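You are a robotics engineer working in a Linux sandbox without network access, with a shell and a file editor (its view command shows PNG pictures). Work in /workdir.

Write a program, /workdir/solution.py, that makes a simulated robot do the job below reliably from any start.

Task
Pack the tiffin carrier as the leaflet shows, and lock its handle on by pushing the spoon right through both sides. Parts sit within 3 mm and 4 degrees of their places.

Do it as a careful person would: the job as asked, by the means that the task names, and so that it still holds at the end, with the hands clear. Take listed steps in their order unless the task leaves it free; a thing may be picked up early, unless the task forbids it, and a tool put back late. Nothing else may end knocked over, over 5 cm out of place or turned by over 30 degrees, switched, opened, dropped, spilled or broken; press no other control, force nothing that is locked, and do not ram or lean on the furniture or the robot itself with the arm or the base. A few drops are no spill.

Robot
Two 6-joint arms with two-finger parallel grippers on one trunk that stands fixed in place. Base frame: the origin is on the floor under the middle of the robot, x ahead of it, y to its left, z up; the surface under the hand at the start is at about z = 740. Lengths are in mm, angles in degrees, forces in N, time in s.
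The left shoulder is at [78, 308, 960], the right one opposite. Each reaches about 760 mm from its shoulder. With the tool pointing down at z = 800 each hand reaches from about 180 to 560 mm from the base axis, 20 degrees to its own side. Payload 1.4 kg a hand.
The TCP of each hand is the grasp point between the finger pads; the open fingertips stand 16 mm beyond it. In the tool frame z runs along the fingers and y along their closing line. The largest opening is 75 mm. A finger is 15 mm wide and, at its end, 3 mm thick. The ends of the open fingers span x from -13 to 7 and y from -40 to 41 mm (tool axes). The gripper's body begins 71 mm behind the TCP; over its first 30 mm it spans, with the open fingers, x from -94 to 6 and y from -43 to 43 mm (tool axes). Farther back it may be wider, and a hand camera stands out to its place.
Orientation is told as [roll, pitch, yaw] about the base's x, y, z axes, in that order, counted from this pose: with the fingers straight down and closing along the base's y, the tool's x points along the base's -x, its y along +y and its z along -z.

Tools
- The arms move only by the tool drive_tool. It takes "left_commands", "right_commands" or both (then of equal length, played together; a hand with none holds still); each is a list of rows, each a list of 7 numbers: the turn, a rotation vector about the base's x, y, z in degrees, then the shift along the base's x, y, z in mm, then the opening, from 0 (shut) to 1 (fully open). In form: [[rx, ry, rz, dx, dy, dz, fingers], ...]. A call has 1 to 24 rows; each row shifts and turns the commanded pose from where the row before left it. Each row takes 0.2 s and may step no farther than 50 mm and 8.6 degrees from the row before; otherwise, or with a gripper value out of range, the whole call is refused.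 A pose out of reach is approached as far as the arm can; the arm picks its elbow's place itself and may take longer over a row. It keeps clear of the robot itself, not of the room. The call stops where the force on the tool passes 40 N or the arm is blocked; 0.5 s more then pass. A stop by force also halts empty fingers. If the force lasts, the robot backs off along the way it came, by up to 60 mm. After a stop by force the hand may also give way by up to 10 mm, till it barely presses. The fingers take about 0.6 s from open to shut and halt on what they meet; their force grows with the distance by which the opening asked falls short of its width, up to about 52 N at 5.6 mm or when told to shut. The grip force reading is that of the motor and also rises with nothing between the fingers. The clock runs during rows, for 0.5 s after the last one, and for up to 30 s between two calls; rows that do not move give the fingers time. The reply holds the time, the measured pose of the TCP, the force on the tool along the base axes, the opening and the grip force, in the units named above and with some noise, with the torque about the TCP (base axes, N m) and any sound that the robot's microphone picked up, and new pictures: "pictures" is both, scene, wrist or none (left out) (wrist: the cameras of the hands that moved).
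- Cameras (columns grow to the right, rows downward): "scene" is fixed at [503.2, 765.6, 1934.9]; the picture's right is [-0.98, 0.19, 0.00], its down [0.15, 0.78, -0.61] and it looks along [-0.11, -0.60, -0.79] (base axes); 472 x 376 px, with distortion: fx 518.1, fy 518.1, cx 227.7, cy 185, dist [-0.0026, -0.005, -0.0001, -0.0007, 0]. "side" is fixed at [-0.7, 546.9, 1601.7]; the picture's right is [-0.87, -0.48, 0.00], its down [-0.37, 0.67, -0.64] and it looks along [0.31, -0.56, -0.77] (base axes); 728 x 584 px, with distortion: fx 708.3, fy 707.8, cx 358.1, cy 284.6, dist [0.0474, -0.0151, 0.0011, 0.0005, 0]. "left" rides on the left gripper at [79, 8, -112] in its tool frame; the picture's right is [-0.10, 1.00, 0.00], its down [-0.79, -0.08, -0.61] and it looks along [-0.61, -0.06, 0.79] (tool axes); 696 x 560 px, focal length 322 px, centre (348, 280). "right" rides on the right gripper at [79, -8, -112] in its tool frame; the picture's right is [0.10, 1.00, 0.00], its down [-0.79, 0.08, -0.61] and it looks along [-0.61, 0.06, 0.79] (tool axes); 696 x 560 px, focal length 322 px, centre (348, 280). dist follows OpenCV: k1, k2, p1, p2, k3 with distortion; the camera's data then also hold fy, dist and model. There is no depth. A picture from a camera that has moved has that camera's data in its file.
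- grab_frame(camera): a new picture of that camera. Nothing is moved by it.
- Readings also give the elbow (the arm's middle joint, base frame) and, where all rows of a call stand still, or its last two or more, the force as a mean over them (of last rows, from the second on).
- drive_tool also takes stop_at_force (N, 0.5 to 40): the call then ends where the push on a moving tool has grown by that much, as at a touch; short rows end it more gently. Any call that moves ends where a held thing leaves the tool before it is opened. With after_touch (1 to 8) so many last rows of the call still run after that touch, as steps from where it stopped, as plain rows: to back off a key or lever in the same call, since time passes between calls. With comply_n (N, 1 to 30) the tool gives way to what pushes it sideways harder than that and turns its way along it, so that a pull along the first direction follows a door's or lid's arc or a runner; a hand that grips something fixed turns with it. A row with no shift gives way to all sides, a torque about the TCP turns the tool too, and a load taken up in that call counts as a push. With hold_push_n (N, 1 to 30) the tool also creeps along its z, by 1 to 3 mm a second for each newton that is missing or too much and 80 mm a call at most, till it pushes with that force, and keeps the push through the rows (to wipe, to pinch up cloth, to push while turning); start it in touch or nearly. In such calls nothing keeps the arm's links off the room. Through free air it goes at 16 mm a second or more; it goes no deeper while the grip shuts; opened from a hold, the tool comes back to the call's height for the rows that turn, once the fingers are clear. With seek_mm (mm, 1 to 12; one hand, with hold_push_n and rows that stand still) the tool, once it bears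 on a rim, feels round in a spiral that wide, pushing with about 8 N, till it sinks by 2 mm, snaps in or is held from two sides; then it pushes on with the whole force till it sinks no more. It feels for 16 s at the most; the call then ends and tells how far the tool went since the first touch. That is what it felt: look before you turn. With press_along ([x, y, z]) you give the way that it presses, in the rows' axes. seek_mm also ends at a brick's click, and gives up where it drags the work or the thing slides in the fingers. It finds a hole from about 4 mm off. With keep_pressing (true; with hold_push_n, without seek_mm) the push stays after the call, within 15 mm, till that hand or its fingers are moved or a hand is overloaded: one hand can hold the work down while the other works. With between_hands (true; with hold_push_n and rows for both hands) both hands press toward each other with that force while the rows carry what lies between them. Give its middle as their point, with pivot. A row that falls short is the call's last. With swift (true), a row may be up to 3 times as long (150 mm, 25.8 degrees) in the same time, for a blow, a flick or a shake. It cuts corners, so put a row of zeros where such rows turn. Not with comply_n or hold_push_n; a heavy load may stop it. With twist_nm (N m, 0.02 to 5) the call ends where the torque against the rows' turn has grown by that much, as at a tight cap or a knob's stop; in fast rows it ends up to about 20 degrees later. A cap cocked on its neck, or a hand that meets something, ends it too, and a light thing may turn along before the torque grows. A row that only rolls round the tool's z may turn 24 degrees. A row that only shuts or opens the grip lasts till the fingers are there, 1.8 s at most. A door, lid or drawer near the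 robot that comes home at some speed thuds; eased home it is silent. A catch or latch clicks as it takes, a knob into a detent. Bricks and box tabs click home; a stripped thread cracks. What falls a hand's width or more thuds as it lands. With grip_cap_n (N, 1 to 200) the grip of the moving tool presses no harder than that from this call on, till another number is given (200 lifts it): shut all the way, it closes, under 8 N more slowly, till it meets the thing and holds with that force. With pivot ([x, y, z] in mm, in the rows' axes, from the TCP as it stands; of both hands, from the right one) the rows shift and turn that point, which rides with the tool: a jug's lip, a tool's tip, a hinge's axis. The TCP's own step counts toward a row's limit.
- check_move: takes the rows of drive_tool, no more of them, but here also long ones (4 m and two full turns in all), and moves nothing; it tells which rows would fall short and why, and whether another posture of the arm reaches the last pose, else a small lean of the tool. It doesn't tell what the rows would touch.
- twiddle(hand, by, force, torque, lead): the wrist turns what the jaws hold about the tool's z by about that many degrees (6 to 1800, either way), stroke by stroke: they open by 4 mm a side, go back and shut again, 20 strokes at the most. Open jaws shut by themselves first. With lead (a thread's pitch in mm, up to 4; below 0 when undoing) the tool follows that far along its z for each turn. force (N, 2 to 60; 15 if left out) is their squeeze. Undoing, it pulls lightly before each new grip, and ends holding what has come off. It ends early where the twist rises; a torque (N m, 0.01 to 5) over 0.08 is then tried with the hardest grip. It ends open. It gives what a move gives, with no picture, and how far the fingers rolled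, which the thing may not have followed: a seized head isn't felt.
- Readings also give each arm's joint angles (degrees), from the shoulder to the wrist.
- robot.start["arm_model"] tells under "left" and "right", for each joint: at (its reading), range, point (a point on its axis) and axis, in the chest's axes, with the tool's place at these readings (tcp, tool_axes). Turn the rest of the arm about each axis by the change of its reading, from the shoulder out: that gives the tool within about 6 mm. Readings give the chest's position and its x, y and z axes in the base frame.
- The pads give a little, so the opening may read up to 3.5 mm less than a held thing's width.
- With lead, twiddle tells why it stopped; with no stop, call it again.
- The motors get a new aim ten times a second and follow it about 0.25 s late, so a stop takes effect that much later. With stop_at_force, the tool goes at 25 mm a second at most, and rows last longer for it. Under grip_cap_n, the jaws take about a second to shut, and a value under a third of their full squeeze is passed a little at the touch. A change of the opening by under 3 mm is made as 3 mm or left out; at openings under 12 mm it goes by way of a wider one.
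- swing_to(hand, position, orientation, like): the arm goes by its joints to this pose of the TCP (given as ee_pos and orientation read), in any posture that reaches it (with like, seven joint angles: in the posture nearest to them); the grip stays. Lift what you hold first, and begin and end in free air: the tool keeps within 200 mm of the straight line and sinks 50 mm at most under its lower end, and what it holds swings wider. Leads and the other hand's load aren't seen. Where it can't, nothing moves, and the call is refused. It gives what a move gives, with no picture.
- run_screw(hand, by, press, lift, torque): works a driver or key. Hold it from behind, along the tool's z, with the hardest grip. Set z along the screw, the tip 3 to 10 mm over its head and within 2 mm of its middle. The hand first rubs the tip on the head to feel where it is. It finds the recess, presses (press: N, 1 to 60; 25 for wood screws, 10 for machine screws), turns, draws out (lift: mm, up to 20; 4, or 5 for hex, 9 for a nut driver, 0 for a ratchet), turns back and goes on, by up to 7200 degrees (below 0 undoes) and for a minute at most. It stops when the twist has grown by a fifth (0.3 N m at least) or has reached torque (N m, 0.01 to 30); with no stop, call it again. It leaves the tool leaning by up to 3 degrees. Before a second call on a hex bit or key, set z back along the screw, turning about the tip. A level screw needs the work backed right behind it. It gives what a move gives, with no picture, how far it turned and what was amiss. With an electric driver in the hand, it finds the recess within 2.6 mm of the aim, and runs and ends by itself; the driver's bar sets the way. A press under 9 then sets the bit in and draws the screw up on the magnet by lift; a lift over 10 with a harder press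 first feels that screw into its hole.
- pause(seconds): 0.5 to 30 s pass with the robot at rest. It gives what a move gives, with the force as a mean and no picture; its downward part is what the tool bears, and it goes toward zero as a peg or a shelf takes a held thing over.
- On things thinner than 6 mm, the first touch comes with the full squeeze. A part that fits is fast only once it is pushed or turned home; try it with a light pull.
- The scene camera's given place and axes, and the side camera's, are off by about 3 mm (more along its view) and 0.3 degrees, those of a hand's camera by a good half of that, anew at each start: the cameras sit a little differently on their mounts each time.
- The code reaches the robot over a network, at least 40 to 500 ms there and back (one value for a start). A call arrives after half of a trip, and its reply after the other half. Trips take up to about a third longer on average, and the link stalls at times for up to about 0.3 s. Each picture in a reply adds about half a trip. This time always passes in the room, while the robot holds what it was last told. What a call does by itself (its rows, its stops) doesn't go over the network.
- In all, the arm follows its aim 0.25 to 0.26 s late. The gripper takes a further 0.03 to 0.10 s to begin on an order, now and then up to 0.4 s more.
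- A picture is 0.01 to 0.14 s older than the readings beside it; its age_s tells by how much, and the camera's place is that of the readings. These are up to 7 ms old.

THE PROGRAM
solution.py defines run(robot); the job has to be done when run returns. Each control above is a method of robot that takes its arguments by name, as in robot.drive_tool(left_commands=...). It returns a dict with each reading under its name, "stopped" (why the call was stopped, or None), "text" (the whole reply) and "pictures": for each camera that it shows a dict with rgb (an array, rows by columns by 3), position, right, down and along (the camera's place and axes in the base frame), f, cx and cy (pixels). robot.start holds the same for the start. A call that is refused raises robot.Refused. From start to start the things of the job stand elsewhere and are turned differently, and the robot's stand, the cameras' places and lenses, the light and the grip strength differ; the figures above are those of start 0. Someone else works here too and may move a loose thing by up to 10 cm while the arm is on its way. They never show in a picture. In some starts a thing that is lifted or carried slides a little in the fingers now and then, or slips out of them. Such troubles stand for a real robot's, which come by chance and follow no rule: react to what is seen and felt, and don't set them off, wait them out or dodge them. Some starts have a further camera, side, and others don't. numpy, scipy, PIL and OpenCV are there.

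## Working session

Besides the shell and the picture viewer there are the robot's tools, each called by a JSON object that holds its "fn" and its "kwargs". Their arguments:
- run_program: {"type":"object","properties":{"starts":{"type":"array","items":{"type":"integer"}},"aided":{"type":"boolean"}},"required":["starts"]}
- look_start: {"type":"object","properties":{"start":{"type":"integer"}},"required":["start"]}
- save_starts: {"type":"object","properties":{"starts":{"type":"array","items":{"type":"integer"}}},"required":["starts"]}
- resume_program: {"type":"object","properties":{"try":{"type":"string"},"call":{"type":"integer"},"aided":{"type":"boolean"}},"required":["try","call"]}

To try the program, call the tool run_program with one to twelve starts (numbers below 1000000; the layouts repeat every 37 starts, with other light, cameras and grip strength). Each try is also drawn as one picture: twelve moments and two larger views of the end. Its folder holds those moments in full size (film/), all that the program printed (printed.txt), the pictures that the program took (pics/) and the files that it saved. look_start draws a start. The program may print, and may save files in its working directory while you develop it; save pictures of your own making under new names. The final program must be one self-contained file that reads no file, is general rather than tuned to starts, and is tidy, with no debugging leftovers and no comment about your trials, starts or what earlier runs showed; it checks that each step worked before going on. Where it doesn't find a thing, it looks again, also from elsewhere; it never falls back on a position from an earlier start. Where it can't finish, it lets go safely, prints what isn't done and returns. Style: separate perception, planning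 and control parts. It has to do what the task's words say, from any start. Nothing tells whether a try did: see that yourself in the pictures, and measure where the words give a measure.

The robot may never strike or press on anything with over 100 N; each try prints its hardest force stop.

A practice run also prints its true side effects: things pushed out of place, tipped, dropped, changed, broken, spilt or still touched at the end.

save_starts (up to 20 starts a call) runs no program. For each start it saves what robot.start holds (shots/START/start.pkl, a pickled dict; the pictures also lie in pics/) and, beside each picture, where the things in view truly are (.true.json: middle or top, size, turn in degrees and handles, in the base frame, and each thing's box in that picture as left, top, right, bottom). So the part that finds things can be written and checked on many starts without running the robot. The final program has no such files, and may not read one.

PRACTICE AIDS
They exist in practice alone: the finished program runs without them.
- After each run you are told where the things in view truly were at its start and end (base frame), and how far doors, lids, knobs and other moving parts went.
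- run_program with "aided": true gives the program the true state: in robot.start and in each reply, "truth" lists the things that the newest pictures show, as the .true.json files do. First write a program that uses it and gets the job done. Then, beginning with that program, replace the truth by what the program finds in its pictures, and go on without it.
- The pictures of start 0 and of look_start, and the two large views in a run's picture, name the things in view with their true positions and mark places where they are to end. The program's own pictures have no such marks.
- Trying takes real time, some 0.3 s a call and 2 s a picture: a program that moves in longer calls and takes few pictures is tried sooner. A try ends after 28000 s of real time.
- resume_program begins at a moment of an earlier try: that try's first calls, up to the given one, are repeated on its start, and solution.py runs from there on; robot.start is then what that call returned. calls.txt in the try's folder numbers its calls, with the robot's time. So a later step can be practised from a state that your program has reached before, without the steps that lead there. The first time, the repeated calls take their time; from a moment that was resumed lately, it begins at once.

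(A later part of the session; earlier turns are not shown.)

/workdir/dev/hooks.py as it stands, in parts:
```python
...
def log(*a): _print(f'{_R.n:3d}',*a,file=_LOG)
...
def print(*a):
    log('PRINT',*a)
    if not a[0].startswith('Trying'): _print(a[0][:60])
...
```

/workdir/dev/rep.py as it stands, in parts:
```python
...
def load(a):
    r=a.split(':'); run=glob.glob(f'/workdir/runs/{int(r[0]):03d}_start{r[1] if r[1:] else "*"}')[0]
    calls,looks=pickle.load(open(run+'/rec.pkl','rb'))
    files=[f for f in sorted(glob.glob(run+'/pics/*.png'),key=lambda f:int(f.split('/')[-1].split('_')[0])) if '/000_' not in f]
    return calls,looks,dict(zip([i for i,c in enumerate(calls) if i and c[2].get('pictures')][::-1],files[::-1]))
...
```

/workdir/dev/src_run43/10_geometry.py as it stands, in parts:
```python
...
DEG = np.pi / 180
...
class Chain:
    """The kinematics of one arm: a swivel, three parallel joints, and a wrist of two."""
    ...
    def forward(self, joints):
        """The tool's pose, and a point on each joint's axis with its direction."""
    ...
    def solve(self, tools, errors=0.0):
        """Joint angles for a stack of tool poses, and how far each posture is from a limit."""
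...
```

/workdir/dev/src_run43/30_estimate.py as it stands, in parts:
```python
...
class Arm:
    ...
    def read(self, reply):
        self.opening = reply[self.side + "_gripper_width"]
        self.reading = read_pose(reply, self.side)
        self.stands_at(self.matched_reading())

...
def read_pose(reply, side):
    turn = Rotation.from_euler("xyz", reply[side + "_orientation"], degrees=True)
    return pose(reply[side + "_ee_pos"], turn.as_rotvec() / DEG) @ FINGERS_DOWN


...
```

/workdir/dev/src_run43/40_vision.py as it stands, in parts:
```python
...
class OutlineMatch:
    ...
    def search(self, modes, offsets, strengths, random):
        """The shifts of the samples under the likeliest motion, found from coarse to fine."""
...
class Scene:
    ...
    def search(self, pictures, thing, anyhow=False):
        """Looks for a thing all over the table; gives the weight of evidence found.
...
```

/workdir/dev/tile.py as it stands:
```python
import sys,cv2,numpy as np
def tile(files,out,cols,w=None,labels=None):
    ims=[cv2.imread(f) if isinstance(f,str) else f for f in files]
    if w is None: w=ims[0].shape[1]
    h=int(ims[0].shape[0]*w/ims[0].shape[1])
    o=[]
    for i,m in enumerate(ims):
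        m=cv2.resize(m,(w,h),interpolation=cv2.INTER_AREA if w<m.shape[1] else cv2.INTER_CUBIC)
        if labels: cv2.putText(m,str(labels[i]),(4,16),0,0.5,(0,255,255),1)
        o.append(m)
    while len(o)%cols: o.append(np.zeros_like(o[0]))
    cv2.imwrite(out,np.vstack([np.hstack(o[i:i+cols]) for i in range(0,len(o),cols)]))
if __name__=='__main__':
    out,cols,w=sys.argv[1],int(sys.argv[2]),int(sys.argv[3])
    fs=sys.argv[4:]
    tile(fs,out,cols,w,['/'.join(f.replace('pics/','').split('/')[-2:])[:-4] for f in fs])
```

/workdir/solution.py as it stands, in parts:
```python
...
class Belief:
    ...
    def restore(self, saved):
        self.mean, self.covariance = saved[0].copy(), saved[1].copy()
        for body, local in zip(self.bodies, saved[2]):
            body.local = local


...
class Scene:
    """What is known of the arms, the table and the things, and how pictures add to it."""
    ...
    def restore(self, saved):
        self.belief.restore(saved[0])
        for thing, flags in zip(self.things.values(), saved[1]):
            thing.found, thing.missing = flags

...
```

```bash
cd /workdir && cat src/30_estimate.py; grep -n "class Chain" -A130 src/10_geometry.py
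```

```text
# =============================================================================
# Perception: the estimate of where the arms and the things are
# =============================================================================


class Belief:
    """A Kalman filter's state: the arms' errors and small corrections to all poses."""

    def __init__(self):
        self.mean, self.covariance, self.bodies = np.zeros(0), np.zeros((0, 0)), []

    def add(self, mean, deviations):
        start = len(self.mean)
        self.mean = np.r_[self.mean, mean]
        self.covariance = block_diag(self.covariance, np.diag(np.square(deviations)))
        return slice(start, len(self.mean))

    def fade(self, part, kept, deviations):
        """Keeps that share of what is known of some entries, and adds new doubt."""
        self.mean[part] *= kept
        self.covariance[part] *= kept
        self.covariance[:, part] *= kept
        self.covariance[part, part] += np.diag(np.square(deviations))

    def update(self, measure, common_noise=0.0, rounds=3):
        """Takes in a measurement of a pose.

        measure() gives, for the present mean, the misses, their weights, their slopes
        by a twist of the pose, and that twist's slopes by the state. The common noise is
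        the covariance of a false twist that all the misses share.
        """
        before = self.mean
        for _ in range(rounds):
            misses, weights, slopes, jacobian = measure()
            information = slopes.T @ (weights[:, None] * slopes)
            shared = self.covariance @ jacobian.T
            doubt = jacobian @ shared + common_noise
            gain = shared @ np.linalg.inv(np.eye(6) + information @ doubt)
            misses = misses + slopes @ jacobian @ (self.mean - before)
            self.mean = before + gain @ slopes.T @ (weights * misses)
        covariance = self.covariance - gain @ information @ shared.T
        self.covariance = (covariance + covariance.T) / 2
        for body in self.bodies:
            body.local = body.local @ twisted(self.mean[body.part])
            self.mean[body.part] = 0

    def saved(self):
        return self.mean.copy(), self.covariance.copy(), [body.local for body in self.bodies]

    def restore(self, saved):
        self.mean, self.covariance = saved[0].copy(), saved[1].copy()
        for body, local in zip(self.bodies, saved[2]):
            body.local = local


class Body:
    """Something with an estimated pose, on its own or riding on a parent."""

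    def __init__(self, belief, local, deviations, parent=None):
        self.belief, self.local, self.parent = belief, local, parent
        self.part = belief.add(np.zeros(6), deviations)
        belief.bodies.append(self)

    def locate(self):
        """The pose, and the slopes of its twist (base axes) by the state."""
        place, jacobian = self.parent_located()
        place = place @ self.local @ twisted(self.belief.mean[self.part])
        jacobian[:, self.part] = adjoint(place)
        return place, jacobian

    def parent_located(self):
        if self.parent:
            return self.parent.locate()
        return np.eye(4), np.zeros((6, len(self.belief.mean)))

    @property
    def place(self):
        return self.locate()[0]

    def seen_from(self, other):
        """The pose in the other's axes, and the slopes of its own twist by the state."""
        (place, jacobian), (base, base_jacobian) = self.locate(), other.locate()
        return inverse(base) @ place, adjoint(inverse(place)) @ (jacobian - base_jacobian)

    def attach(self, parent):
        """Changes the parent and keeps the pose, with all that is known of it."""
        belief, (place, jacobian) = self.belief, self.locate()
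        self.parent = parent
        base, base_jacobian = self.parent_located()
        self.local = inverse(base) @ place
        change = np.eye(len(belief.mean))
        change[self.part] = adjoint(inverse(place)) @ (jacobian - base_jacobian)
        belief.covariance = change @ belief.covariance @ change.T

    def doubt(self, deviations, about=None):
        """Allows for a motion of this size, in its own axes or in those of a given pose."""
        motion = adjoint(np.eye(4) if about is None else inverse(self.place) @ about) * deviations
        self.belief.covariance[self.part, self.part] += motion @ motion.T

    def turn(self, turn):
        """Turns its own axes, with all that is known of it."""
        self.local = self.local @ turn
        change, covariance = adjoint(inverse(turn)), self.belief.covariance
        covariance[self.part] = change @ covariance[self.part]
        covariance[:, self.part] = covariance[:, self.part] @ change.T

    def restart(self, local, deviations, parent=None):
        self.parent, self.local = parent, local
        self.belief.fade(self.part, 0, deviations)


class Thing(Body):
    """A thing of the job. It is missing while it does not show where it was last found."""

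    def __init__(self, belief, name):
        super().__init__(belief, np.eye(4), np.zeros(6))
        self.name, self.shape, self.found, self.missing = name, SHAPES[name], False, True
        self.losses = 0

    def lose(self):
        """Notes that a close look missed it; till it is sought anew, matches count for less."""
        self.attach(None)
        self.missing, self.losses = True, self.losses + 1

    @property
    def holder(self):
        """The side whose hand holds it or what it stands in, if any."""
        if isinstance(self.parent, Arm):
            return self.parent.side
        return self.parent and self.parent.holder

    @property
    def floats(self):
        """Whether it counts as held though no part of it reaches in between the fingertips."""
        if not isinstance(self.parent, Arm):
            return False
        x, y, z = apply(self.local, self.shape.outline[:, :3]).T
        return not np.any((abs(x) < 25) & (abs(abs(y) - self.parent.opening / 2) < 3.5) & (z < 17))


class Arm:
    """Where a hand truly is: its joints have offsets, bend under load and have play."""

    WANDER = np.array([0.10, 0.10, 0.12, 0.15, 0.12, 0.12])

    def __init__(self, belief, side, start):
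        self.belief, self.side = belief, side
        self.chain = Chain(start["arm_model"][side], np.array(start["chest position"]))
        self.offset = belief.add(np.zeros(6), [1.6, 1.2, 1.5, 3.5, 2.5, 4.0])
        self.flex = belief.add([0, 0.05, 0.3, 0.3, 0.1, 0.1], [0, 0.08, 0.15, 0.25, 0.25, 0.3])
        self.play = belief.add([-0.15, -0.04, -0.06, -0.06, -0.05, -0.06], [0.06] * 6)
        self.wander = belief.add(np.zeros(6), self.WANDER)
        self.shoulder = Body(belief, pose(self.chain.points[0]), spread(0.3, 0.1, 10, 10))
        self.load, self.load_at = 0.0, np.zeros(3)
        # How far the pictures' readings lie from the moves': shifts in tool and in base axes.
        self.mismatch = np.zeros((2, 3))
        self.joints = self.command = self.chain.solve(read_pose(start, side)[None])[0][0]
        self.read(start)
        self.mount = inverse(read_pose(start, side)) @ camera_pose(start["pictures"][side])
        self.camera = Body(belief, self.mount, spread(0.2, 0.2, 1.5, 2.0), self)
        self.table_shade = None

    def read(self, reply):
        self.opening = reply[self.side + "_gripper_width"]
        self.reading = read_pose(reply, self.side)
        self.stands_at(self.matched_reading())

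    def matched_reading(self):
        return shifted(self.reading @ pose(self.mismatch[0]), self.mismatch[1])

    def read_picture(self, data):
        """Takes in the pose that a picture tells, and brings the moves' readings into line."""
        reading = camera_pose(data) @ inverse(self.mount)
        miss = (reading - self.matched_reading())[:3, 3].clip(-0.7, 0.7)
        self.mismatch += 0.1 * np.array([miss @ reading[:3, :3], miss])
        self.stands_at(reading)

    def stands_at(self, reading):
        """Takes in the tool's pose as the motors tell it."""
        before, self.joints = self.joints, self.chain.solve(reading[None])[0][0]
        self.torques = self.chain.weight_torques(self.joints, self.load, self.load_at)
        self.pull = np.tanh((self.command - self.joints) / 0.15)
        travel = np.linalg.norm(self.joints - before)
        kept = np.exp(-travel / 40 - min(travel, 0.5) / 5)
        self.belief.fade(self.wander, kept, self.WANDER * np.sqrt(1 - kept ** 2))

    def joint_errors(self, torques, pull=0.0):
        mean = self.belief.mean
        return (mean[self.offset] + mean[self.flex] * torques + mean[self.play] * pull
                + mean[self.wander])

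    @property
    def base(self):
        return self.shoulder.place @ pose(-self.chain.points[0])

    def true_joints(self, tools):
        return self.chain.solve(inverse(self.base) @ tools, self.joint_errors(self.torques))

    def readings_at(self, tools):
        """What the joints read when the tool truly is at these poses."""
        return np.array([
            joints - self.joint_errors(self.chain.weight_torques(
                joints - self.joint_errors(self.torques), self.load, self.load_at))
            for joints in self.true_joints(tools)[0]])

    def locate(self):
        base, jacobian = self.shoulder.locate()
        base = base @ pose(-self.chain.points[0])
        tool, points, axes = self.chain.forward(
            self.joints + self.joint_errors(self.torques, self.pull))
        twists = adjoint(base) @ np.c_[axes, np.cross(points, axes)].T * DEG
        jacobian[:, self.offset] = jacobian[:, self.wander] = twists
        jacobian[:, self.flex] = twists * self.torques
        jacobian[:, self.play] = twists * self.pull
        return base @ tool, jacobian

    @property
    def place(self):
        return self.locate()[0]


def read_pose(reply, side):
    turn = Rotation.from_euler("xyz", reply[side + "_orientation"], degrees=True)
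    return pose(reply[side + "_ee_pos"], turn.as_rotvec() / DEG) @ FINGERS_DOWN


def told_pose(place):
    """A tool pose in the form in which the robot tells and takes it."""
    angles = Rotation.from_matrix((place @ FINGERS_DOWN)[:3, :3]).as_euler("xyz", degrees=True)
    return {"position": place[:3, 3].tolist(), "orientation": angles.tolist()}


def camera_pose(data):
    axes = np.array([data["right"], data["down"], data["along"]]).T
    return pose(data["position"], turn_of(axes))

183:class Chain:
184-    """The kinematics of one arm: a swivel, three parallel joints, and a wrist of two."""
185-
186-    JOINTS = [0, 1, 3, 4, 5, 6]
187-    LINK_MASSES = np.array([1.4, 1.0, 0.45, 0.4, 0.7])
188-    BALL_RADIUS = 42.0
189-
190-    def __init__(self, model, chest):
191-        self.points = np.array(model["point"])[self.JOINTS] + chest
192-        self.axes = unit(np.array(model["axis"])[self.JOINTS])
193-        self.limits = np.array(model["range"])[self.JOINTS]
194-        self.zero = np.array(model["at"])[self.JOINTS]
195-        self.tool = pose(np.array(model["tcp"]) + chest, turn_of(np.array(model["tool_axes"]).T))
196-        # Restate the model in the square posture: upper arm up, forearm ahead, tool down.
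197-        square = np.array([0.0, 0.0, 90.0, 90.0, 90.0, 0.0])
198-        self.tool, self.points, self.axes = self.forward(square)
199-        self.zero = square
200-        self.wrist = np.r_[self.points[5, :2], self.points[4, 2]]
201-        self.senses = np.sign(self.axes.sum(axis=1))
202-        # In the arm's plane, a link is the complex number: height + i * reach.
203-        self.links = np.diff(np.vstack([self.points[:4], self.wrist]), axis=0) @ [1j, 0, 1]
204-
205-    def forward(self, joints):
206-        """The tool's pose, and a point on each joint's axis with its direction."""
207-        moved, points, axes = np.eye(4), [], []
208-        for point, axis, angle in zip(self.points, self.axes, joints - self.zero):
209-            points.append(apply(moved, point))
210-            axes.append(moved[:3, :3] @ axis)
211-            turn = pose(turn=axis * angle)
212-            turn[:3, 3] = point - turn[:3, :3] @ point
213-            moved = moved @ turn
214-        return moved @ self.tool, np.array(points), np.array(axes)
215-
216-    def weight_torques(self, joints, load=0.0, load_at=(0, 0, 0)):
217-        """The torques (N m) that the arm's weight and a load (kg) put on the joints."""
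218-        tool, points, axes = self.forward(joints)
219-        middles = np.array([points[1:3].mean(axis=0), points[2:4].mean(axis=0), points[4],
220-                            points[5], points[5] + 40 * tool[:3, 2], apply(tool, load_at)])
221-        weights = -9.81e-3 * np.r_[self.LINK_MASSES, load][:, None] * UP
222-        return np.array([axes[j] @ np.cross(middles - points[j], weights)[max(j - 1, 0):].sum(0)
223-                         for j in range(6)])
224-
225-    def solve(self, tools, errors=0.0):
226-        """Joint angles for a stack of tool poses, and how far each posture is from a limit."""
227-        turns = tools[:, :3, :3]
228-        wrist = tools[:, :3, 3] + turns @ apply(inverse(self.tool), self.wrist) - self.points[0]
229-        swivel = np.arctan2(wrist[:, 1], wrist[:, 0])
230-        ahead = np.c_[np.cos(swivel), np.sin(swivel), 0 * swivel]
231-        aside = np.cross(UP, ahead)
232-        fingers = turns[:, :, 2]
233-        lean = np.arcsin(np.clip((fingers * aside).sum(axis=1), -1, 1))
234-        pitch = np.arctan2((fingers * ahead).sum(axis=1), -fingers[:, 2])
235-        roll = np.arctan2((turns[:, :, 0] * aside).sum(axis=1),
236-                          (turns[:, :, 1] * aside).sum(axis=1))
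237-        shoulder, upper, fore, hand = self.links
238-        span = (wrist[:, 2] + 1j * np.hypot(wrist[:, 0], wrist[:, 1])
239-                - shoulder - hand * np.exp(-1j * pitch))
240-        cosine = (abs(span) ** 2 - abs(upper) ** 2 - abs(fore) ** 2) / (2 * abs(upper * fore))
241-        bend = np.arccos(np.clip(cosine, -1, 1))
242-        second = np.angle(span / (abs(upper) + abs(fore) * np.exp(1j * bend)) / upper)
243-        third = bend - np.angle(fore / upper)
244-        angles = np.c_[swivel, second, third, -pitch - second - third, lean, -roll] / DEG
245-        joints = self.zero + angles * self.senses
246-        least, greatest = self.limits.T + errors
247-        room = np.minimum(joints - least, greatest - joints).min(axis=1)
248-        return joints, np.minimum(room, (abs(upper) + abs(fore) - abs(span) - 2) / 3)
249-
250-    def balls(self, joints):
251-        """For a stack of joint angles, the middles of balls that cover forearm and wrist."""
252-        angles = (joints - self.zero) * self.senses * DEG
253-        turns = np.exp(1j * np.cumsum(angles[:, 1:4], axis=1))
254-        elbow, bend, wrist = (self.links[0] + np.cumsum(self.links[1:] * turns, axis=1)).T
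255-        flat = np.array([*np.linspace(elbow, bend, 6), wrist, wrist + 68j * turns[:, 2]]).T
256-        return self.points[0] + np.stack([flat.imag * np.cos(angles[:, :1]),
257-                                          flat.imag * np.sin(angles[:, :1]), flat.real], axis=-1)
258-
```

```bash
cd /workdir && cat > dev/appr.py <<'EOF'
import glob,re,numpy as np,sys
rows=[]
for f in sorted(glob.glob('/workdir/runs/0[2-4]*_start*/log.txt')):
    run=int(f.split('/')[3][:3])
    if run<26: continue
    L=open(f).read().split('\n'); name=None
    for i,l in enumerate(L):
        m=re.search(r'PLAN (\w+).*?(left|right) (\d+)',l)
        if m: name,cost=m.group(1),int(m.group(3))
        if re.search(r'fingers . 0 ->',l):
            for k in range(i,max(i-14,0),-1):
                m=re.search(r'(\d+) slide (.) \[(.*?)\] err \[(.*?)\]',L[k])
                if m:
                    g=np.array(m.group(3).split(),float); e=np.array(m.group(4).split(),float)
                    sh=np.array([78,308 if m.group(2)=='l' else -308])
                    rows.append((f.split('/')[3],m.group(1),name,cost,np.linalg.norm(g[:2]-sh),e)); break
print(len(rows))
for lo,hi in ((0,300),(300,400),(400,500),(500,550),(550,600),(600,700)):
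    E=np.array([r[5] for r in rows if lo<r[4]<=hi])
    if len(E): print(lo,hi,len(E),np.percentile(np.linalg.norm(E[:,:2],axis=1),[50,90,99,100]).round(1),np.percentile(E[:,2],[0,10,50,90,100]).round(1))
for r in sorted(rows,key=lambda r:-np.linalg.norm(r[5][:2]))[:22]: print(*r[:4],round(r[4]),r[5])
print()
for r in sorted([r for r in rows if r[2]=='spoon'],key=lambda r:-r[3])[:16]: print(*r[:4],round(r[4]),r[5])
EOF
python3 dev/appr.py; dev/lq 26:126 330 420 | tail -30 | cut -c1-260
```

```text
1041
0 300 213 [1.3 2.5 3.7 4.3] [-2.3 -0.9  0.1  1.2  2.4]
300 400 293 [1.4 2.5 3.6 4.9] [-4.1 -1.4  0.   1.   3. ]
400 500 350 [1.5 2.8 5.  7.5] [-4.7 -1.4  0.2  1.6  3.4]
500 550 82 [1.8 3.3 4.6 5.3] [-5.2 -2.1  0.5  1.7  3.2]
550 600 69 [1.3 2.5 7.7 9.3] [-2.8 -0.7  0.6  2.6  9.3]
600 700 34 [2.  3.7 5.5 6. ] [-2.1 -0.9  1.4  3.7 10.7]
044_start213 412 spoon 38 563 [ 9.3 -0.3  9.3]
032_start158 486 spoon 30 485 [-7.3  1.5 -4.7]
030_start130 330 handle 70 570 [6.  3.6 7.1]
040_start175 21 rice 36 460 [-2.8 -5.4 -1.1]
031_start134 317 handle 48 671 [6.  0.5 8.8]
030_start136 377 spoon 30 479 [-5.4 -0.2 -4.5]
030_start135 393 spoon 40 542 [ 5.2 -0.9  0.9]
033_start173 118 bean 23 476 [-3.8 -3.6 -1.9]
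033_start167 168 empty 20 387 [-4.6 -1.8 -2. ]
033_start169 336 spoon 28 487 [-0.2 -4.7 -0.4]
033_start167 333 handle 71 571 [4.4 1.6 6.6]
031_start150 373 spoon 28 476 [-4.3 -1.8 -3.5]
031_start145 417 spoon 30 462 [0.  4.6 2.5]
032_start151 325 handle 22 509 [ 1.2 -4.3 -4.1]
042_start193 515 spoon 37 521 [-4.3  1.2 -3.3]
044_start209 421 spoon 40 540 [-4.4 -0.7 -2.1]
031_start140 321 handle 43 693 [-1.4  4.2  4.9]
030_start130 474 spoon 48 566 [-4.3 -0.8 -2.8]
030_start128 382 spoon 27 442 [-4.3 -0.5 -2.4]
042_start187 224 pickle 33 268 [-3.8 -2.  -1.3]
032_start153 537 spoon 33 529 [-3.  -2.7 -2. ]
026_start116 21 lid 24 426 [-1.9 -3.5 -1.6]

030_start139 438 spoon 49 561 [-0.5 -0.6 -0.8]
030_start130 474 spoon 48 566 [-4.3 -0.8 -2.8]
031_start134 396 spoon 48 561 [-1.2 -1.1 -1.1]
033_start167 409 spoon 47 564 [ 0.3 -0.4  1.4]
033_start171 357 spoon 47 565 [1.3 0.2 2.2]
033_start163 341 spoon 46 537 [-0.6 -0.4 -1.9]
030_start133 356 spoon 45 538 [-0.1 -0.7  0.7]
026_start126 367 spoon 44 552 [ 2.6 -1.4  3.2]
031_start144 371 spoon 44 495 [-0.7 -0.1  1.4]
032_start162 437 spoon 44 543 [ 0.5 -1.7 -0. ]
033_start170 377 spoon 44 542 [-1.3 -2.2 -0.4]
026_start126 357 spoon 43 540 [-0.7 -2.   1. ]
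026_start125 436 spoon 42 543 [ 2.6 -1.1  2.3]
030_start138 336 spoon 42 443 [-2.6 -0.5 -1.1]
042_start196 366 spoon 42 449 [-0.9 -0.1  1.7]
044_start218 371 spoon 42 501 [-2.6 -1.2 -4.3]
341 look r lid 61 hand 70 e [-0.2 -1.3 180.6] t0.3 342 fingers r 29 -> 29.4 0.1 343 slide r[-0.6 0.7 -0.5]
344 look r lid 68 hand 64  345 fingers r 75 -> 75 0 346 travel r[-1.8 0.7 -0.6]
347 look r lid 62 hand 59 spoo 60  e [0.1 -1.1 180.7] t0.4
347 SITS True [-0.7 -0.3 0.3] handle est [-0.7 -0.3 179.8] t0
347 DONE handle t 661.6
347 PLAN spoon right 43 direct yaw 0 t19 way [150 0 0] 348 travel l[-2 2.2 -0.3] 349 fingers r 49 -> 48.9 0 350 travel r[-1.3 3.1 2.1]
351 look r spoo 55  e [19.9 226.4 16.2] t0 352 slide r[1.8 0.1 4.5]
353 look r spoo 55  e [19.9 226.4 16.2] t0 354 R [-3.2 4.1 -4.5] 355 R [1.1 0.3 2.7] 356 R [1.3 -1.5 1.1] 357 slide r[-0.7 -2 1]
358 look r spoo 57 e [19.9 226.5 16.1] t0 359 R [0 1 0.1] 360 fingers r 0 -> 0 39.5 361 fingers r 49 -> 48.9 0 362 slide r[1.4 -1.6 4.7]
362 PRINT Trying again: the fingers missed the spoon.
362 PLAN spoon right 44 direct yaw 0 t19 way [150 0 0] 363 travel r[-4.1 1.1 -2]
364 look r spoo 44  e [13.3 234.9 16.1] t0 365 slide r[-0.3 -1.9 2.5]
366 look r fram 53 spoo 41  e [12.8 235 16.1] t0 367 slide r[2.6 -1.4 3.2]
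368 look r fram 60 spoo 39  e [12.2 235.1 16] t0 369 R [-2.4 -1.2 -2.1] 370 R [-2.1 1.8 -4.4] 371 R [0.7 -0.6 -0.5] 372 fingers r 0 -> 0 39.3 373 fingers r 49 -> 49.2 0 374 slide r[1.4 1.5 9]
374 PRINT Trying again: the fingers missed the spoon.
374 PLAN spoon right 50 direct yaw 0 t22 way [150 0 0] 375 travel r[3 1 5.4]
376 look r spoo? 19  e [12.2 235.2 16] t0
376 PRINT Trying again: the spoon is not where it was. 377 fingers r 75 -> 75 0 378 travel r[-1.8 0.2 1.2]
379 look r fram 64 spoo? 20 
379 look r fram 64 spoo? 19  380 travel r[1.8 1.1 0.1]
381 look r fram 61 lid 74 hand 51 spoo? 22  382 travel r[-0.1 3.1 2.2]
383 look r fram 54 lid 63 hand 57 spoo? 17 383 search spoon 3 0.18 [672 -312 740] -90 None
383 PRINT Trying again: no hand can get at the spoon.
383 PRINT Trying again: no hand can get at the spoon.
383 PRINT Trying again: no hand can get at the spoon.
383 PRINT Trying again: no hand can get at the spoon.
383 PRINT Trying again: no hand can get at the spoon.
383 PRINT Trying again: no hand can get at the spoon.
383 PRINT Trying again: no hand can get at the spoon.
383 PRINT Stopped: the spoon would not go into its place. Not done: spoon. 384 travel l[0.9 1.2 2.1] 385 travel r[-0.9 2.7 -0.4] 385 END sim 744.7 real 738 
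```

```bash
cd /workdir && P=runs/044_start213/pics; python3 dev/tile.py /tmp/t213.png 3 560 $P/434_right.png $P/444_right.png $P/456_right.png $P/458_right.png $P/469_right.png $P/484_right.png
```

```text
(no output)
```

View /tmp/t213.png

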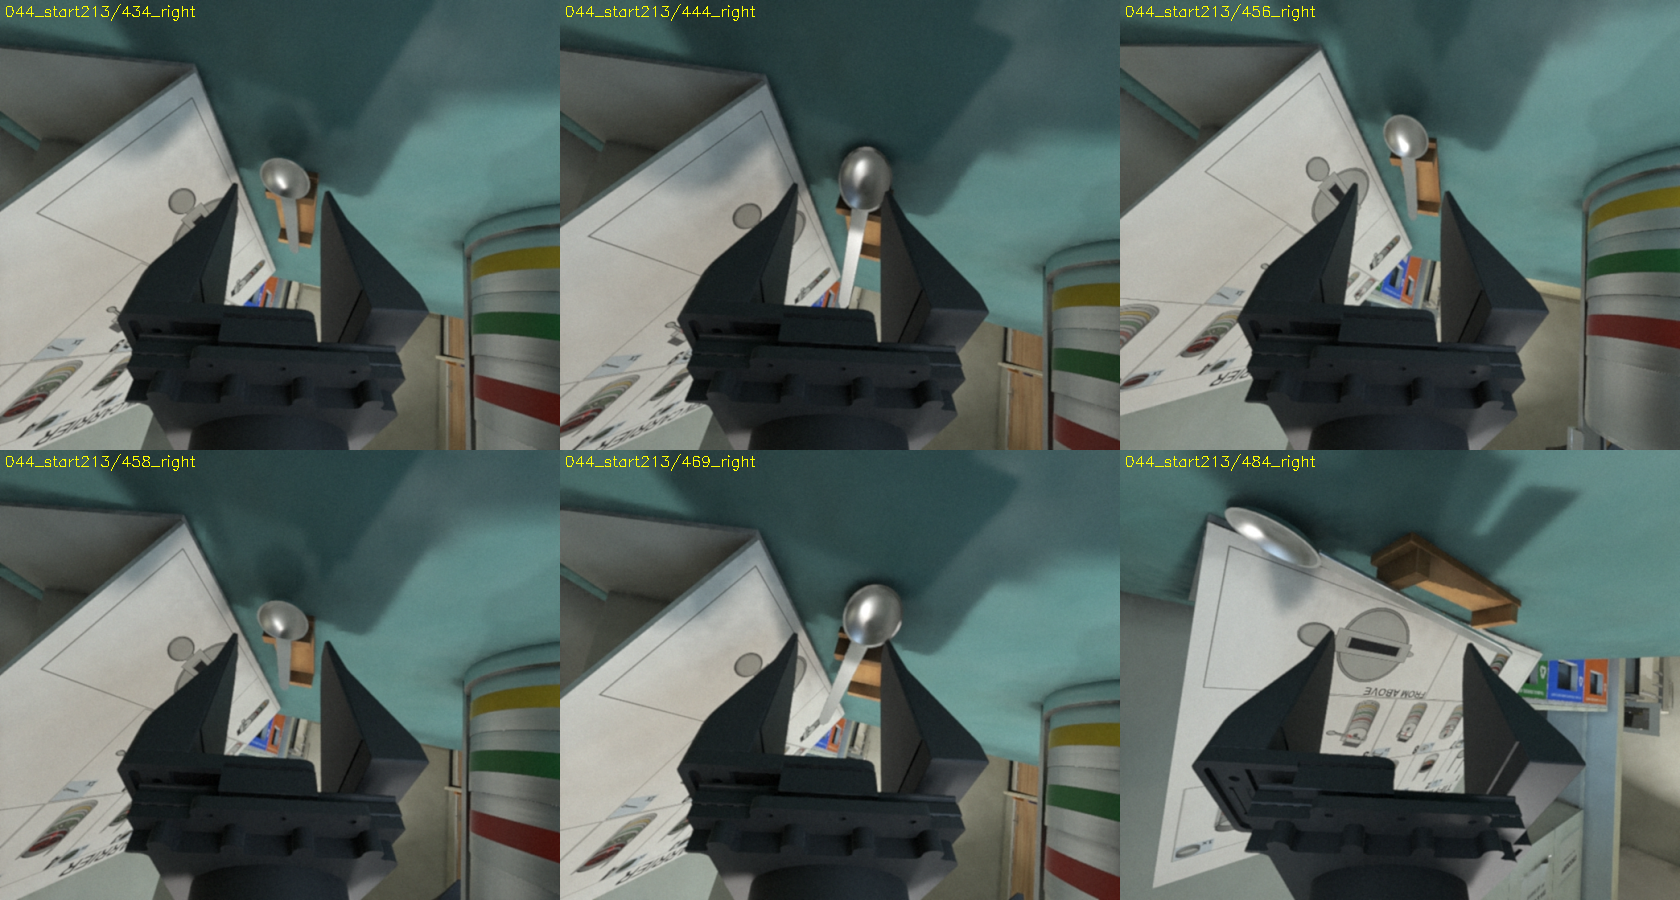

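```bash
cd /workdir && cat dev/lib.py | head -30; cat > /tmp/j.py <<'EOF'
import sys,pickle; sys.path.insert(0,'/workdir/dev')
from lib import *
np.set_printoptions(precision=1,suppress=True,linewidth=200,sign=' ',floatmode='fixed')
d=sys.argv[1]; a,b=int(sys.argv[2]),int(sys.argv[3]); side=sys.argv[4] if len(sys.argv)>4 else 'right'
calls,looks=pickle.load(open(d+'/rec.pkl','rb')); ev,_=pickle.load(open(d+'/ev.pkl','rb'))
st=calls[0][2]; ch=Chain(st['arm_model'][side],np.array(st['chest position']))
cmd={n:x[0] for n,w,name,x,k in ev if name=='read' and w==('@a',side)}
print(abs(ch.links),np.angle(ch.links)/DEG, ch.limits.T)
for n in range(a,b):
    k,kw,r=calls[n]
    if n in cmd:
        R=read_pose(r,side); j,room=ch.solve(R[None]); real=np.array(r[side+'_joint angles'])[Chain.JOINTS]
        C=ch.forward(cmd[n])[0]
        print(n,'real',real[1:4],'mine-real',(j[0]-real)[1:4],'mine-cmd',(j[0]-cmd[n]),'room',room,ch.solve(C[None])[1],'pos-cmd',(R-C)[:3,3])
EOF
python3 /tmp/j.py runs/044_start213 368 419
```

```text
import sys,glob,pickle,types,os
sys.path.insert(0,'/workdir/dev')
os.environ['OPENBLAS_NUM_THREADS']='1'
for _f in sorted(glob.glob(os.environ.get('SRC','/workdir/src')+'/*.py')): exec(compile(open(_f).read(),_f,'exec'))
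from tile import tile
np.set_printoptions(precision=2,suppress=True,linewidth=200,sign=' ',floatmode='fixed')
exec(compile(open('/workdir/dev/common.py').read(),'/workdir/dev/common.py','exec'))
def replay(path):
    "yields (scene, picture, index) over an exploration log"
    L=pickle.load(open(path,'rb')); sc=Scene(L[0][2]); sc.truth=truth_poses(L[0][2])
    for i,(t,c,d) in enumerate(L):
        if 'truth' in d: sc.truth.update(truth_poses(d))
    for i,(t,c,d) in enumerate(L):
        if t.startswith('move'):
            for h,a in sc.arms.items():
                C=np.eye(4);C[:3,3],C[:3,:3]=c[h]; a.moved(d,C)
        if t.startswith('pic'):
            for h,p in d['pictures'].items():
                if h in sc.arms: yield sc,sc.picture(h,p),i
[  45.5  264.0  252.3   74.0] [ 26.0  -0.0  76.2 180.0] [[-148.0  -88.0    2.0  -88.0    2.0 -118.0]
 [ 173.0  118.0  175.0   88.0  178.0  118.0]]
369 real [   7.5  101.4   38.7] mine-real [-0.1  0.1 -0.0] mine-cmd [ 0.3  0.8 -1.0  1.3  0.3  0.1] room [ 47.3] [ 48.3] pos-cmd [-1.3  1.2 -2.1]
370 real [  4.5  94.9  48.3] mine-real [-0.0 -0.0  0.0] mine-cmd [ 0.7  1.3 -0.5 -0.1  1.0  0.9] room [ 39.7] [ 39.6] pos-cmd [ 2.2  3.2 -5.6]
372 real [  4.4  94.5  48.9] mine-real [ 0.0  0.0 -0.0] mine-cmd [ 0.6  1.3 -0.9  0.5  0.6  0.8] room [ 39.1] [ 39.6] pos-cmd [ 1.3  3.2 -3.8]
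373 real [ -5.9 118.2  21.7] mine-real [ 0.0 -0.1  0.1] mine-cmd [-0.1  1.2 -1.7  1.2 -0.7 -0.3] room [ 56.9] [ 55.2] pos-cmd [ 2.4  2.5  0.6]
376 real [ -5.9 118.3  21.7] mine-real [-0.0 -0.1  0.0] mine-cmd [-0.0  1.2 -1.6  1.2 -0.6 -0.3] room [ 56.8] [ 55.2] pos-cmd [ 2.1  2.6  0.3]
377 real [ 62.0  49.3  52.6] mine-real [ 0.0 -0.1  0.1] mine-cmd [ 0.6 -0.3 -1.7  1.0  0.8  0.7] room [ 7.5] [ 8.3] pos-cmd [ 3.6  4.4  9.9]
379 real [ 67.6  45.4  50.9] mine-real [-0.1  0.2 -0.1] mine-cmd [-0.1  0.3 -2.7  3.2  0.5 -0.4] room [ 5.9] [ 7.1] pos-cmd [-0.0 -2.4  7.9]
381 real [ 67.1  46.6  49.8] mine-real [ 0.0 -0.1  0.1] mine-cmd [ 0.4  1.0 -2.3  1.7  0.5  0.2] room [ 6.3] [ 7.3] pos-cmd [ 0.7  3.2  1.1]
382 real [ 66.5  47.5  49.0] mine-real [-0.0  0.1 -0.1] mine-cmd [ 0.3  0.9 -1.8  1.3  0.1  0.2] room [ 6.8] [ 7.6] pos-cmd [ 0.3  2.9 -0.4]
383 real [ 66.5  47.6  48.8] mine-real [ 0.1 -0.1 -0.0] mine-cmd [ 0.2  1.0 -2.2  1.5  0.0 -0.1] room [ 6.8] [ 7.7] pos-cmd [ 1.2  1.7  0.1]
384 real [ 66.8  46.4  49.4] mine-real [ 0.0 -0.1  0.1] mine-cmd [ 0.2  1.3 -3.4  2.4  0.2 -0.1] room [ 6.2] [ 7.7] pos-cmd [ 2.6  1.5  3.2]
385 real [ 66.3  47.8  48.3] mine-real [-0.1  0.2 -0.1] mine-cmd [ 0.2  0.7 -1.7  1.3  0.2 -0.0] room [ 7.0] [ 7.7] pos-cmd [ 0.4  1.7  0.8]
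386 real [ 66.6  47.8  47.9] mine-real [-0.1  0.1  0.0] mine-cmd [ 0.3  1.0 -1.9  1.1  0.2  0.2] room [ 6.9] [ 7.7] pos-cmd [ 1.1  2.2 -1.1]
387 real [ 66.1  48.1  48.1] mine-real [ 0.1 -0.1  0.2] mine-cmd [ 0.2  0.7 -1.8  1.4  0.1  0.1] room [ 6.9] [ 7.8] pos-cmd [ 0.6  1.5  1.4]
388 real [ 66.8  47.5  48.5] mine-real [ 0.1 -0.2  0.2] mine-cmd [ 0.1  1.4 -2.4  1.8  0.1  0.2] room [ 6.7] [ 7.8] pos-cmd [-0.3  1.3 -2.4]
389 real [ 69.6  45.3  46.4] mine-real [ 0.0  0.1  0.0] mine-cmd [-0.0 -0.7 -1.1  1.6 -0.1 -0.2] room [ 5.8] [ 6.3] pos-cmd [  1.4   0.4  11.1]
391 real [ 63.4  48.7  48.1] mine-real [-0.1  0.2 -0.1] mine-cmd [ 0.5  1.3 -1.8  0.2  0.8  1.0] room [ 7.3] [ 8.2] pos-cmd [ 3.2  3.5 -3.8]
392 real [ 63.4  48.5  48.7] mine-real [-0.0  0.2 -0.1] mine-cmd [ 0.5  1.4 -2.0  0.8  0.7  0.7] room [ 7.3] [ 8.2] pos-cmd [ 1.5  2.7 -4.5]
393 real [-10.1 108.9  81.8] mine-real [ 0.1 -0.0  0.0] mine-cmd [ 0.6  1.0 -1.2  0.1  0.4  0.1] room [ 6.2] [ 6.3] pos-cmd [ 4.9  0.6  1.9]
395 real [ 15.3  82.2  75.2] mine-real [-0.0 -0.0  0.1] mine-cmd [ 0.3  0.1 -0.5  1.7 -0.7 -0.4] room [ 12.7] [ 14.4] pos-cmd [-5.5  3.4  1.9]
397 real [  7.7  90.5  72.0] mine-real [-0.0  0.0 -0.1] mine-cmd [-0.1  0.2 -1.0  1.3  0.5  0.6] room [ 16.1] [ 17.4] pos-cmd [-0.6 -2.4  3.1]
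399 real [  7.8  90.3  72.0] mine-real [ 0.0 -0.0  0.0] mine-cmd [-0.1  0.4 -1.2  1.4  0.4  0.6] room [ 16.0] [ 17.4] pos-cmd [-0.3 -1.7  3.2]
400 real [ 57.9  57.7  45.6] mine-real [ 0.1 -0.1  0.1] mine-cmd [ 0.2 -0.2 -1.4  2.0 -0.0  0.0] room [ 11.8] [ 12.6] pos-cmd [-0.8  2.2  7.4]
402 real [ 65.3  50.4  47.6] mine-real [-0.0  0.0 -0.0] mine-cmd [ 0.1 -0.1 -1.4  1.2  0.8  0.8] room [ 8.1] [ 8.7] pos-cmd [ 2.2 -0.8  6.7]
404 real [ 65.6  50.0  47.5] mine-real [-0.0 -0.1  0.1] mine-cmd [ 0.1  1.0 -2.1  1.5  0.2  0.3] room [ 7.8] [ 8.8] pos-cmd [ 1.0  0.8  0.2]
405 real [ 64.6  51.0  46.7] mine-real [ 0.1 -0.2  0.1] mine-cmd [ 0.2  0.7 -1.8  1.4  0.2  0.5] room [ 8.2] [ 9.1] pos-cmd [ 0.9  1.2  1.8]
406 real [ 65.1  50.6  46.9] mine-real [-0.1  0.0  0.1] mine-cmd [ 0.0  1.1 -2.4  1.9  0.1  0.3] room [ 8.1] [ 9.4] pos-cmd [ 0.9  0.3  1.0]
407 real [ 64.6  51.7  45.8] mine-real [-0.1 -0.0 -0.0] mine-cmd [ 0.1  0.7 -1.5  1.0  0.3  0.3] room [ 8.7] [ 9.4] pos-cmd [ 1.3  0.6  0.4]
408 real [ 64.5  52.2  45.6] mine-real [-0.1  0.1 -0.1] mine-cmd [ 0.2  0.6 -0.8  0.7  0.3  0.4] room [ 9.0] [ 9.4] pos-cmd [-0.8  1.4 -1.8]
409 real [ 64.6  51.8  46.0] mine-real [ 0.0 -0.1  0.1] mine-cmd [ 0.1  0.7 -1.4  1.1  0.2  0.3] room [ 8.7] [ 9.4] pos-cmd [ 0.2  1.0 -0.7]
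410 real [ 64.7  51.9  45.8] mine-real [ 0.0  0.0 -0.2] mine-cmd [ 0.3  0.8 -1.3  0.7  0.2  0.5] room [ 8.8] [ 9.4] pos-cmd [ 0.1  3.0 -2.0]
411 real [ 65.0  51.4  45.9] mine-real [-0.0 -0.0  0.0] mine-cmd [ 0.2  1.1 -1.8  0.9  0.1  0.3] room [ 8.5] [ 9.4] pos-cmd [ 1.5  1.9 -2.0]
412 real [ 68.0  49.1  43.9] mine-real [ 0.1 -0.2  0.2] mine-cmd [-0.1 -0.4 -1.5  1.3 -0.3 -0.2] room [ 7.3] [ 8.0] pos-cmd [  3.7   0.2  10.4]
414 real [ 65.3  55.3  37.5] mine-real [ 0.1 -0.2  0.2] mine-cmd [ 0.3  0.8 -1.8  1.0  0.4  0.4] room [ 10.4] [ 11.4] pos-cmd [ 2.3  2.0  0.8]
415 real [ 65.1  56.9  36.9] mine-real [ 0.1 -0.3  0.2] mine-cmd [ 0.4  0.5 -0.2  0.5  0.3  0.5] room [ 11.2] [ 11.4] pos-cmd [-3.2  2.5 -4.6]
416 real [ 64.9  56.2  37.1] mine-real [ 0.0  0.0 -0.1] mine-cmd [ 0.3  0.3 -0.7  0.4  0.3  0.5] room [ 11.0] [ 11.4] pos-cmd [ 0.2  2.6 -0.0]
417 real [ 64.9  56.3  37.0] mine-real [-0.0 -0.0  0.0] mine-cmd [ 0.4  0.3 -0.6  0.4  0.3  0.4] room [ 11.0] [ 11.4] pos-cmd [-0.0  2.9 -0.0]
418 real [ 58.3  60.3  39.0] mine-real [ 0.1 -0.1  0.1] mine-cmd [ 0.7  1.0 -0.8 -0.3  1.1  0.9] room [ 13.2] [ 13.8] pos-cmd [ 1.7  4.2 -5.4]
```

```bash
cd /workdir && cat > /tmp/b.py <<'EOF'
import sys,pickle; sys.path.insert(0,'/workdir/dev')
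from lib import *
for f in sys.argv[1:]:
    d=pickle.load(open(f,'rb')); sc=Scene(d['start']); restore(sc,d); m=sc.belief.mean
    a=sc.arms['right']
    print(f[5:],'off',m[a.offset],'flex',m[a.flex],'play',m[a.play],'bias',d['hands']['right']['bias'],'load',a.load,'mism',a.mismatch.ravel())
EOF
python3 /tmp/b.py runs/044_start213/state{92,171,241,303,374}.pkl; dev/lg 44:213 0 374 rattle | awk 'NR%6==0' | cut -c1-70 | tr '\n' ';'; grep -n "BIAS" runs/044_start213/solution.py
```

```text
044_start213/state92.pkl off [ 0.46  0.14  0.02 -4.48 -0.91 -2.96] flex [ 0.00  0.02  0.05  0.22  0.22  0.06] play [-0.12 -0.03 -0.02 -0.02 -0.07 -0.04] bias [-0.13  0.23  0.05  0.06 -0.04  0.04] load 0 mism [-0.05 -0.41  0.11  0.32  0.32 -0.15]
044_start213/state171.pkl off [ 0.33  0.12  0.14 -4.44 -1.00 -2.93] flex [ 0.00  0.03  0.04  0.21  0.19  0.03] play [-0.12 -0.02 -0.02 -0.03 -0.07 -0.03] bias [-0.12  0.24 -0.13  0.15 -0.02  0.05] load 0 mism [-0.07 -0.48  0.05  0.46  0.54 -0.10]
044_start213/state241.pkl off [ 0.34  0.13  0.20 -4.48 -0.97 -2.93] flex [ 0.00  0.03  0.04  0.17  0.18  0.06] play [-0.13 -0.02 -0.02 -0.03 -0.07 -0.03] bias [ 0.02  0.39 -0.54  0.38 -0.03  0.13] load 0 mism [ 0.03 -0.62 -0.01  0.42  0.56 -0.07]
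044_start213/state303.pkl off [ 0.33  0.18  0.24 -4.48 -0.98 -2.92] flex [ 0.00  0.03  0.03  0.15  0.22  0.07] play [-0.14 -0.02 -0.02 -0.03 -0.07 -0.03] bias [ 0.04  0.38 -0.66  0.48 -0.08  0.02] load 0 mism [ 0.04 -0.70  0.01  0.43  0.70 -0.09]
044_start213/state374.pkl off [ 0.27  0.10  0.21 -4.45 -0.98 -2.90] flex [ 0.00  0.03  0.04  0.13  0.25  0.07] play [-0.14 -0.01 -0.02 -0.02 -0.07 -0.03] bias [ 0.15  0.59 -0.74  0.38 -0.05  0.02] load 0 mism [ 0.07 -0.75  0.03  0.45  0.67 -0.13]
 53 rattle [17 -1 -1 9 -5 10] [-0.7 1.1 -0]; 81 rattle [1 6 -15 27 -9 18] [-0.3 0.2 -0.3];118 rattle [24 0 -4 34 19 15] [-1.6 0.3 0.2];139 rattle [21 39 -80 58 26 16] [-0.6 1.7 -0.3];156 rattle [-3 2 4 -2 15 2] [0.1 -0.7 -0.3];180 rattle [31 21 -37 14 -6 9] [1.2 2.6 0];197 rattle [-15 7 -32 37 -30 -17] [0.1 -0.3 0.9];228 rattle [6 23 -11 14 -25 12] [-0.7 1.1 -1.1];250 rattle [37 -52 11 56 -13 40] [-0.3 2.7 2];264 rattle [-15 2 -8 1 -27 -23] [0.6 -0.2 0.4];295 rattle [13 23 -38 31 -6 4] [-0 1.2 0.2];334 rattle [-25 45 -95 88 -28 7] [1.9 -0.3 -0.3];353 rattle [13 2 5 -3 12 14] [-0.3 0.6 -0.4];1738:    USUAL_BIAS = np.array([0, 0.1, 0.15, -0.1, 0, 0])
1739:    BIAS_RANGE = np.array([0.8, 1.0, 1.5, 2.0, 1.2, 0.8])
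1745:        self.bias = self.USUAL_BIAS
1788:        self.bias = self.USUAL_BIAS
1828:        self.bias = 0.7 * self.bias + 0.3 * self.USUAL_BIAS
1854:            unusual = self.bias - self.USUAL_BIAS + gain * np.clip(self.rattle(goal), -1, 1)
1855:            self.bias = self.USUAL_BIAS + np.clip(unusual, -self.BIAS_RANGE, self.BIAS_RANGE)
```

```bash
cd /workdir && cat dev/rp.py; cat dev/x6.py; cat dev/build.py; sed -n 1,110p src/10_geometry.py
```

```text
"rp.py RUN:start...: replays the recorded perception with the present source; prints the errors near the stack"
from lib import *
from multiprocessing import Pool
import base64,zlib
def events(r,stop=9999,begin=0):
    r=r.split(':'); run=f"/workdir/runs/{int(r[0]):03d}_start{r[1]}"
    calls,looks=pickle.load(open(run+'/rec.pkl','rb')); EV,ST=pickle.load(open(run+'/ev.pkl','rb')); sc=Scene(calls[0][2]); pics={}; raw={l['n']:l['raw'] for l in looks}
    if ST: restore(sc,pickle.loads(zlib.decompress(base64.b64decode(ST))))
    if begin: restore(sc,pickle.load(open(run+f'/state{begin}.pkl','rb'))); EV=[e for e in EV if e[0]>begin]
    files=[f for f in sorted(glob.glob(run+'/pics/*.png'),key=lambda f:int(f.split('/')[-1].split('_')[0])) if '/000_' not in f]
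    files=dict(zip([i for i,c in enumerate(calls) if i and c[2].get('pictures')][::-1],files[::-1]))
    def un(a):
        if isinstance(a,list): return [un(x) for x in a]
        if isinstance(a,tuple) and isinstance(a[0],str): return {'@t':sc.things,'@a':sc.arms,'@p':pics}[a[0]][a[1]]
        return a
    for n,o,name,a,k in EV:
        if n>stop: return
        o=un(o) or sc; res=None
        if name=='read': o.command,o.load,o.load_at=a; o.read(calls[n][2])
        elif name=='picture':
            pics[n]=sc.picture(a[0],{**calls[n][2]['pictures'][a[0]],'rgb':cv2.imread(files[n])[...,::-1].copy()}); pics.pop(sorted(pics)[0]) if len(pics)>9 else 0
        else: res=getattr(o,name)(*un(a),**k)
        yield n,name,un(a),res,sc,raw.get(n)
        if name=='search' and n<17 and a[1][1]=='frame' and int(r[0])<31: sc.search(un(a[0]),sc.things['pickle cup'])
def err(sc,raw,t):
    a,f,fr=raw.get(t.name),raw.get('frame'),sc.things['frame'].place
    y=yaw_of(fr)+(f['yaw']-yaw_of(fr)+90)%180-90; tr=apply(yawed(-y),np.array(a['centre'])-f['centre']+[0,0,106])
    return apply(inverse(fr)@t.place,(0,0,a['size'][2]/2))-tr,tr
def one(r):
    E=collections.defaultdict(list)
    for n,name,a,res,sc,raw in events(r):
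        if name!='observe': continue
        ts=[t for t in sc.things.values() if t.holder] or [sc.things[k] for k in packing_targets(sc.things) if sc.things[k].parent][-1:]
        for t in ts:
            if t.name!='frame' and res[t.name]:
                e,tr=err(sc,raw,t)
                if np.hypot(*tr[:2])<(200 if t.name=='spoon' else 40) and math.dist(a[0].camera.place[:3,3],t.place[:3,3])<260: E[t.name[:4]+('^' if t.holder else '_')].append([*e,res[t.name]])
    A={k:np.mean(v,0) for k,v in E.items()}
    return f"{r} rms {np.sqrt(np.mean([v[:3]**2 for v in A.values()],0))} "+' '.join(f"{k}{v[0]:.1f},{v[1]:.1f},{v[2]:.1f}/{v[3]*100:.0f}" for k,v in A.items() if not os.environ.get('Q'))
if __name__=='__main__':
    for o in Pool(2).imap(one,sys.argv[1:]): print(o,flush=True)
SWING=1
import sys,glob,base64,zlib
# build.py            -> final program;  build.py dev [extra.py] [state.pkl] -> with hooks
s=''.join(open(f).read() for f in sorted(glob.glob('/workdir/src/*.py'))).rstrip()+'\n'
if len(sys.argv)>1:
    for f in ['common.py']+sys.argv[2:]+['hooks.py']:
        s+='\n'+(f"STATE={base64.b64encode(zlib.compress(open(f,'rb').read()))!r}" if f.endswith('.pkl') else open('/workdir/dev/'+f).read())
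open('/workdir/solution.py','w').write(s); compile(s,'solution.py','exec')
import shutil,time; shutil.copytree('/workdir/src',f'/tmp/bak/{int(time.time())}',dirs_exist_ok=True)
"""Packs the tiffin carrier and locks its handle on with the spoon.

Perception fits outline models of the parts to the hand cameras' pictures; one
Kalman filter holds the places of the parts and the errors of both arms.
Planning searches for grasps and paths that are in reach and clear of the room.
Control drives the soft arms along them and checks each step by sight.

Lengths are in mm and angles in degrees. Poses are 4 x 4 matrices. A twist is
a small turn and shift [rx, ry, rz, dx, dy, dz], with the turn in radians.
"""
import collections
import contextlib
import functools
import itertools
import math

import cv2
import numpy as np
from scipy.linalg import block_diag
from scipy.ndimage import gaussian_filter
from scipy.spatial import ConvexHull, cKDTree
from scipy.spatial.transform import Rotation

# =============================================================================
# Geometry
# =============================================================================

DEG = np.pi / 180
UP = np.array([0.0, 0.0, 1.0])
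FINGERS_DOWN = np.diag([-1.0, 1.0, -1.0, 1.0])


def pose(shift=(0, 0, 0), turn=(0, 0, 0)):
    """The pose with this origin and this rotation vector."""
    result = np.eye(4)
    result[:3, :3] = cv2.Rodrigues(np.asarray(turn, float) * DEG)[0]
    result[:3, 3] = shift
    return result


def yawed(angle):
    return pose(turn=(0, 0, angle))


def shifted(place, shift):
    """The pose moved along the base axes."""
    result = place.copy()
    result[..., :3, 3] += shift
    return result


def inverse(place):
    result = np.eye(4)
    result[:3, :3] = place[:3, :3].T
    result[:3, 3] = -place[:3, 3] @ place[:3, :3]
    return result


def apply(place, points):
    return np.asarray(points, float) @ place[:3, :3].T + place[:3, 3]


def turn_of(matrix):
    return Rotation.from_matrix(matrix[:3, :3]).as_rotvec() / DEG


def yaw_of(place):
    return np.arctan2(place[1, 0], place[0, 0]) / DEG


def tilt_of(place):
    return np.arccos(np.clip(place[2, 2], -1, 1)) / DEG


def apart(place, other):
    return math.dist(place[:3, 3], other[:3, 3])


def apart_sideways(place, other):
    return math.dist(place[:2, 3], other[:2, 3])


def unit(vectors):
    return vectors / (np.linalg.norm(vectors, axis=-1, keepdims=True) + 1e-12)


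def twisted(twist):
    return pose(twist[3:], twist[:3] / DEG)


def adjoint(place):
    """Takes a twist in the pose's own axes to the same twist in its parent's."""
    result = np.zeros((6, 6))
    result[:3, :3] = result[3:, 3:] = place[:3, :3]
    x, y, z = place[:3, 3]
    result[3:, :3] = np.array([[0, -z, y], [z, 0, -x], [-y, x, 0]]) @ place[:3, :3]
    return result


def spread(tilt, yaw, level, height):
    """Standard deviations of a twist."""
    return np.array([tilt * DEG, tilt * DEG, yaw * DEG, level, level, height])


def between(start, end, step, turn_step=5.0):
    """Evenly spaced poses on the straight way from start to end, without start."""
    shift = end[:3, 3] - start[:3, 3]
    turn = turn_of(end[:3, :3] @ start[:3, :3].T)
    count = int(max(np.linalg.norm(shift) / step, np.linalg.norm(turn) / turn_step)) + 1
    shares = np.arange(1, count + 1)[:, None] / count
```

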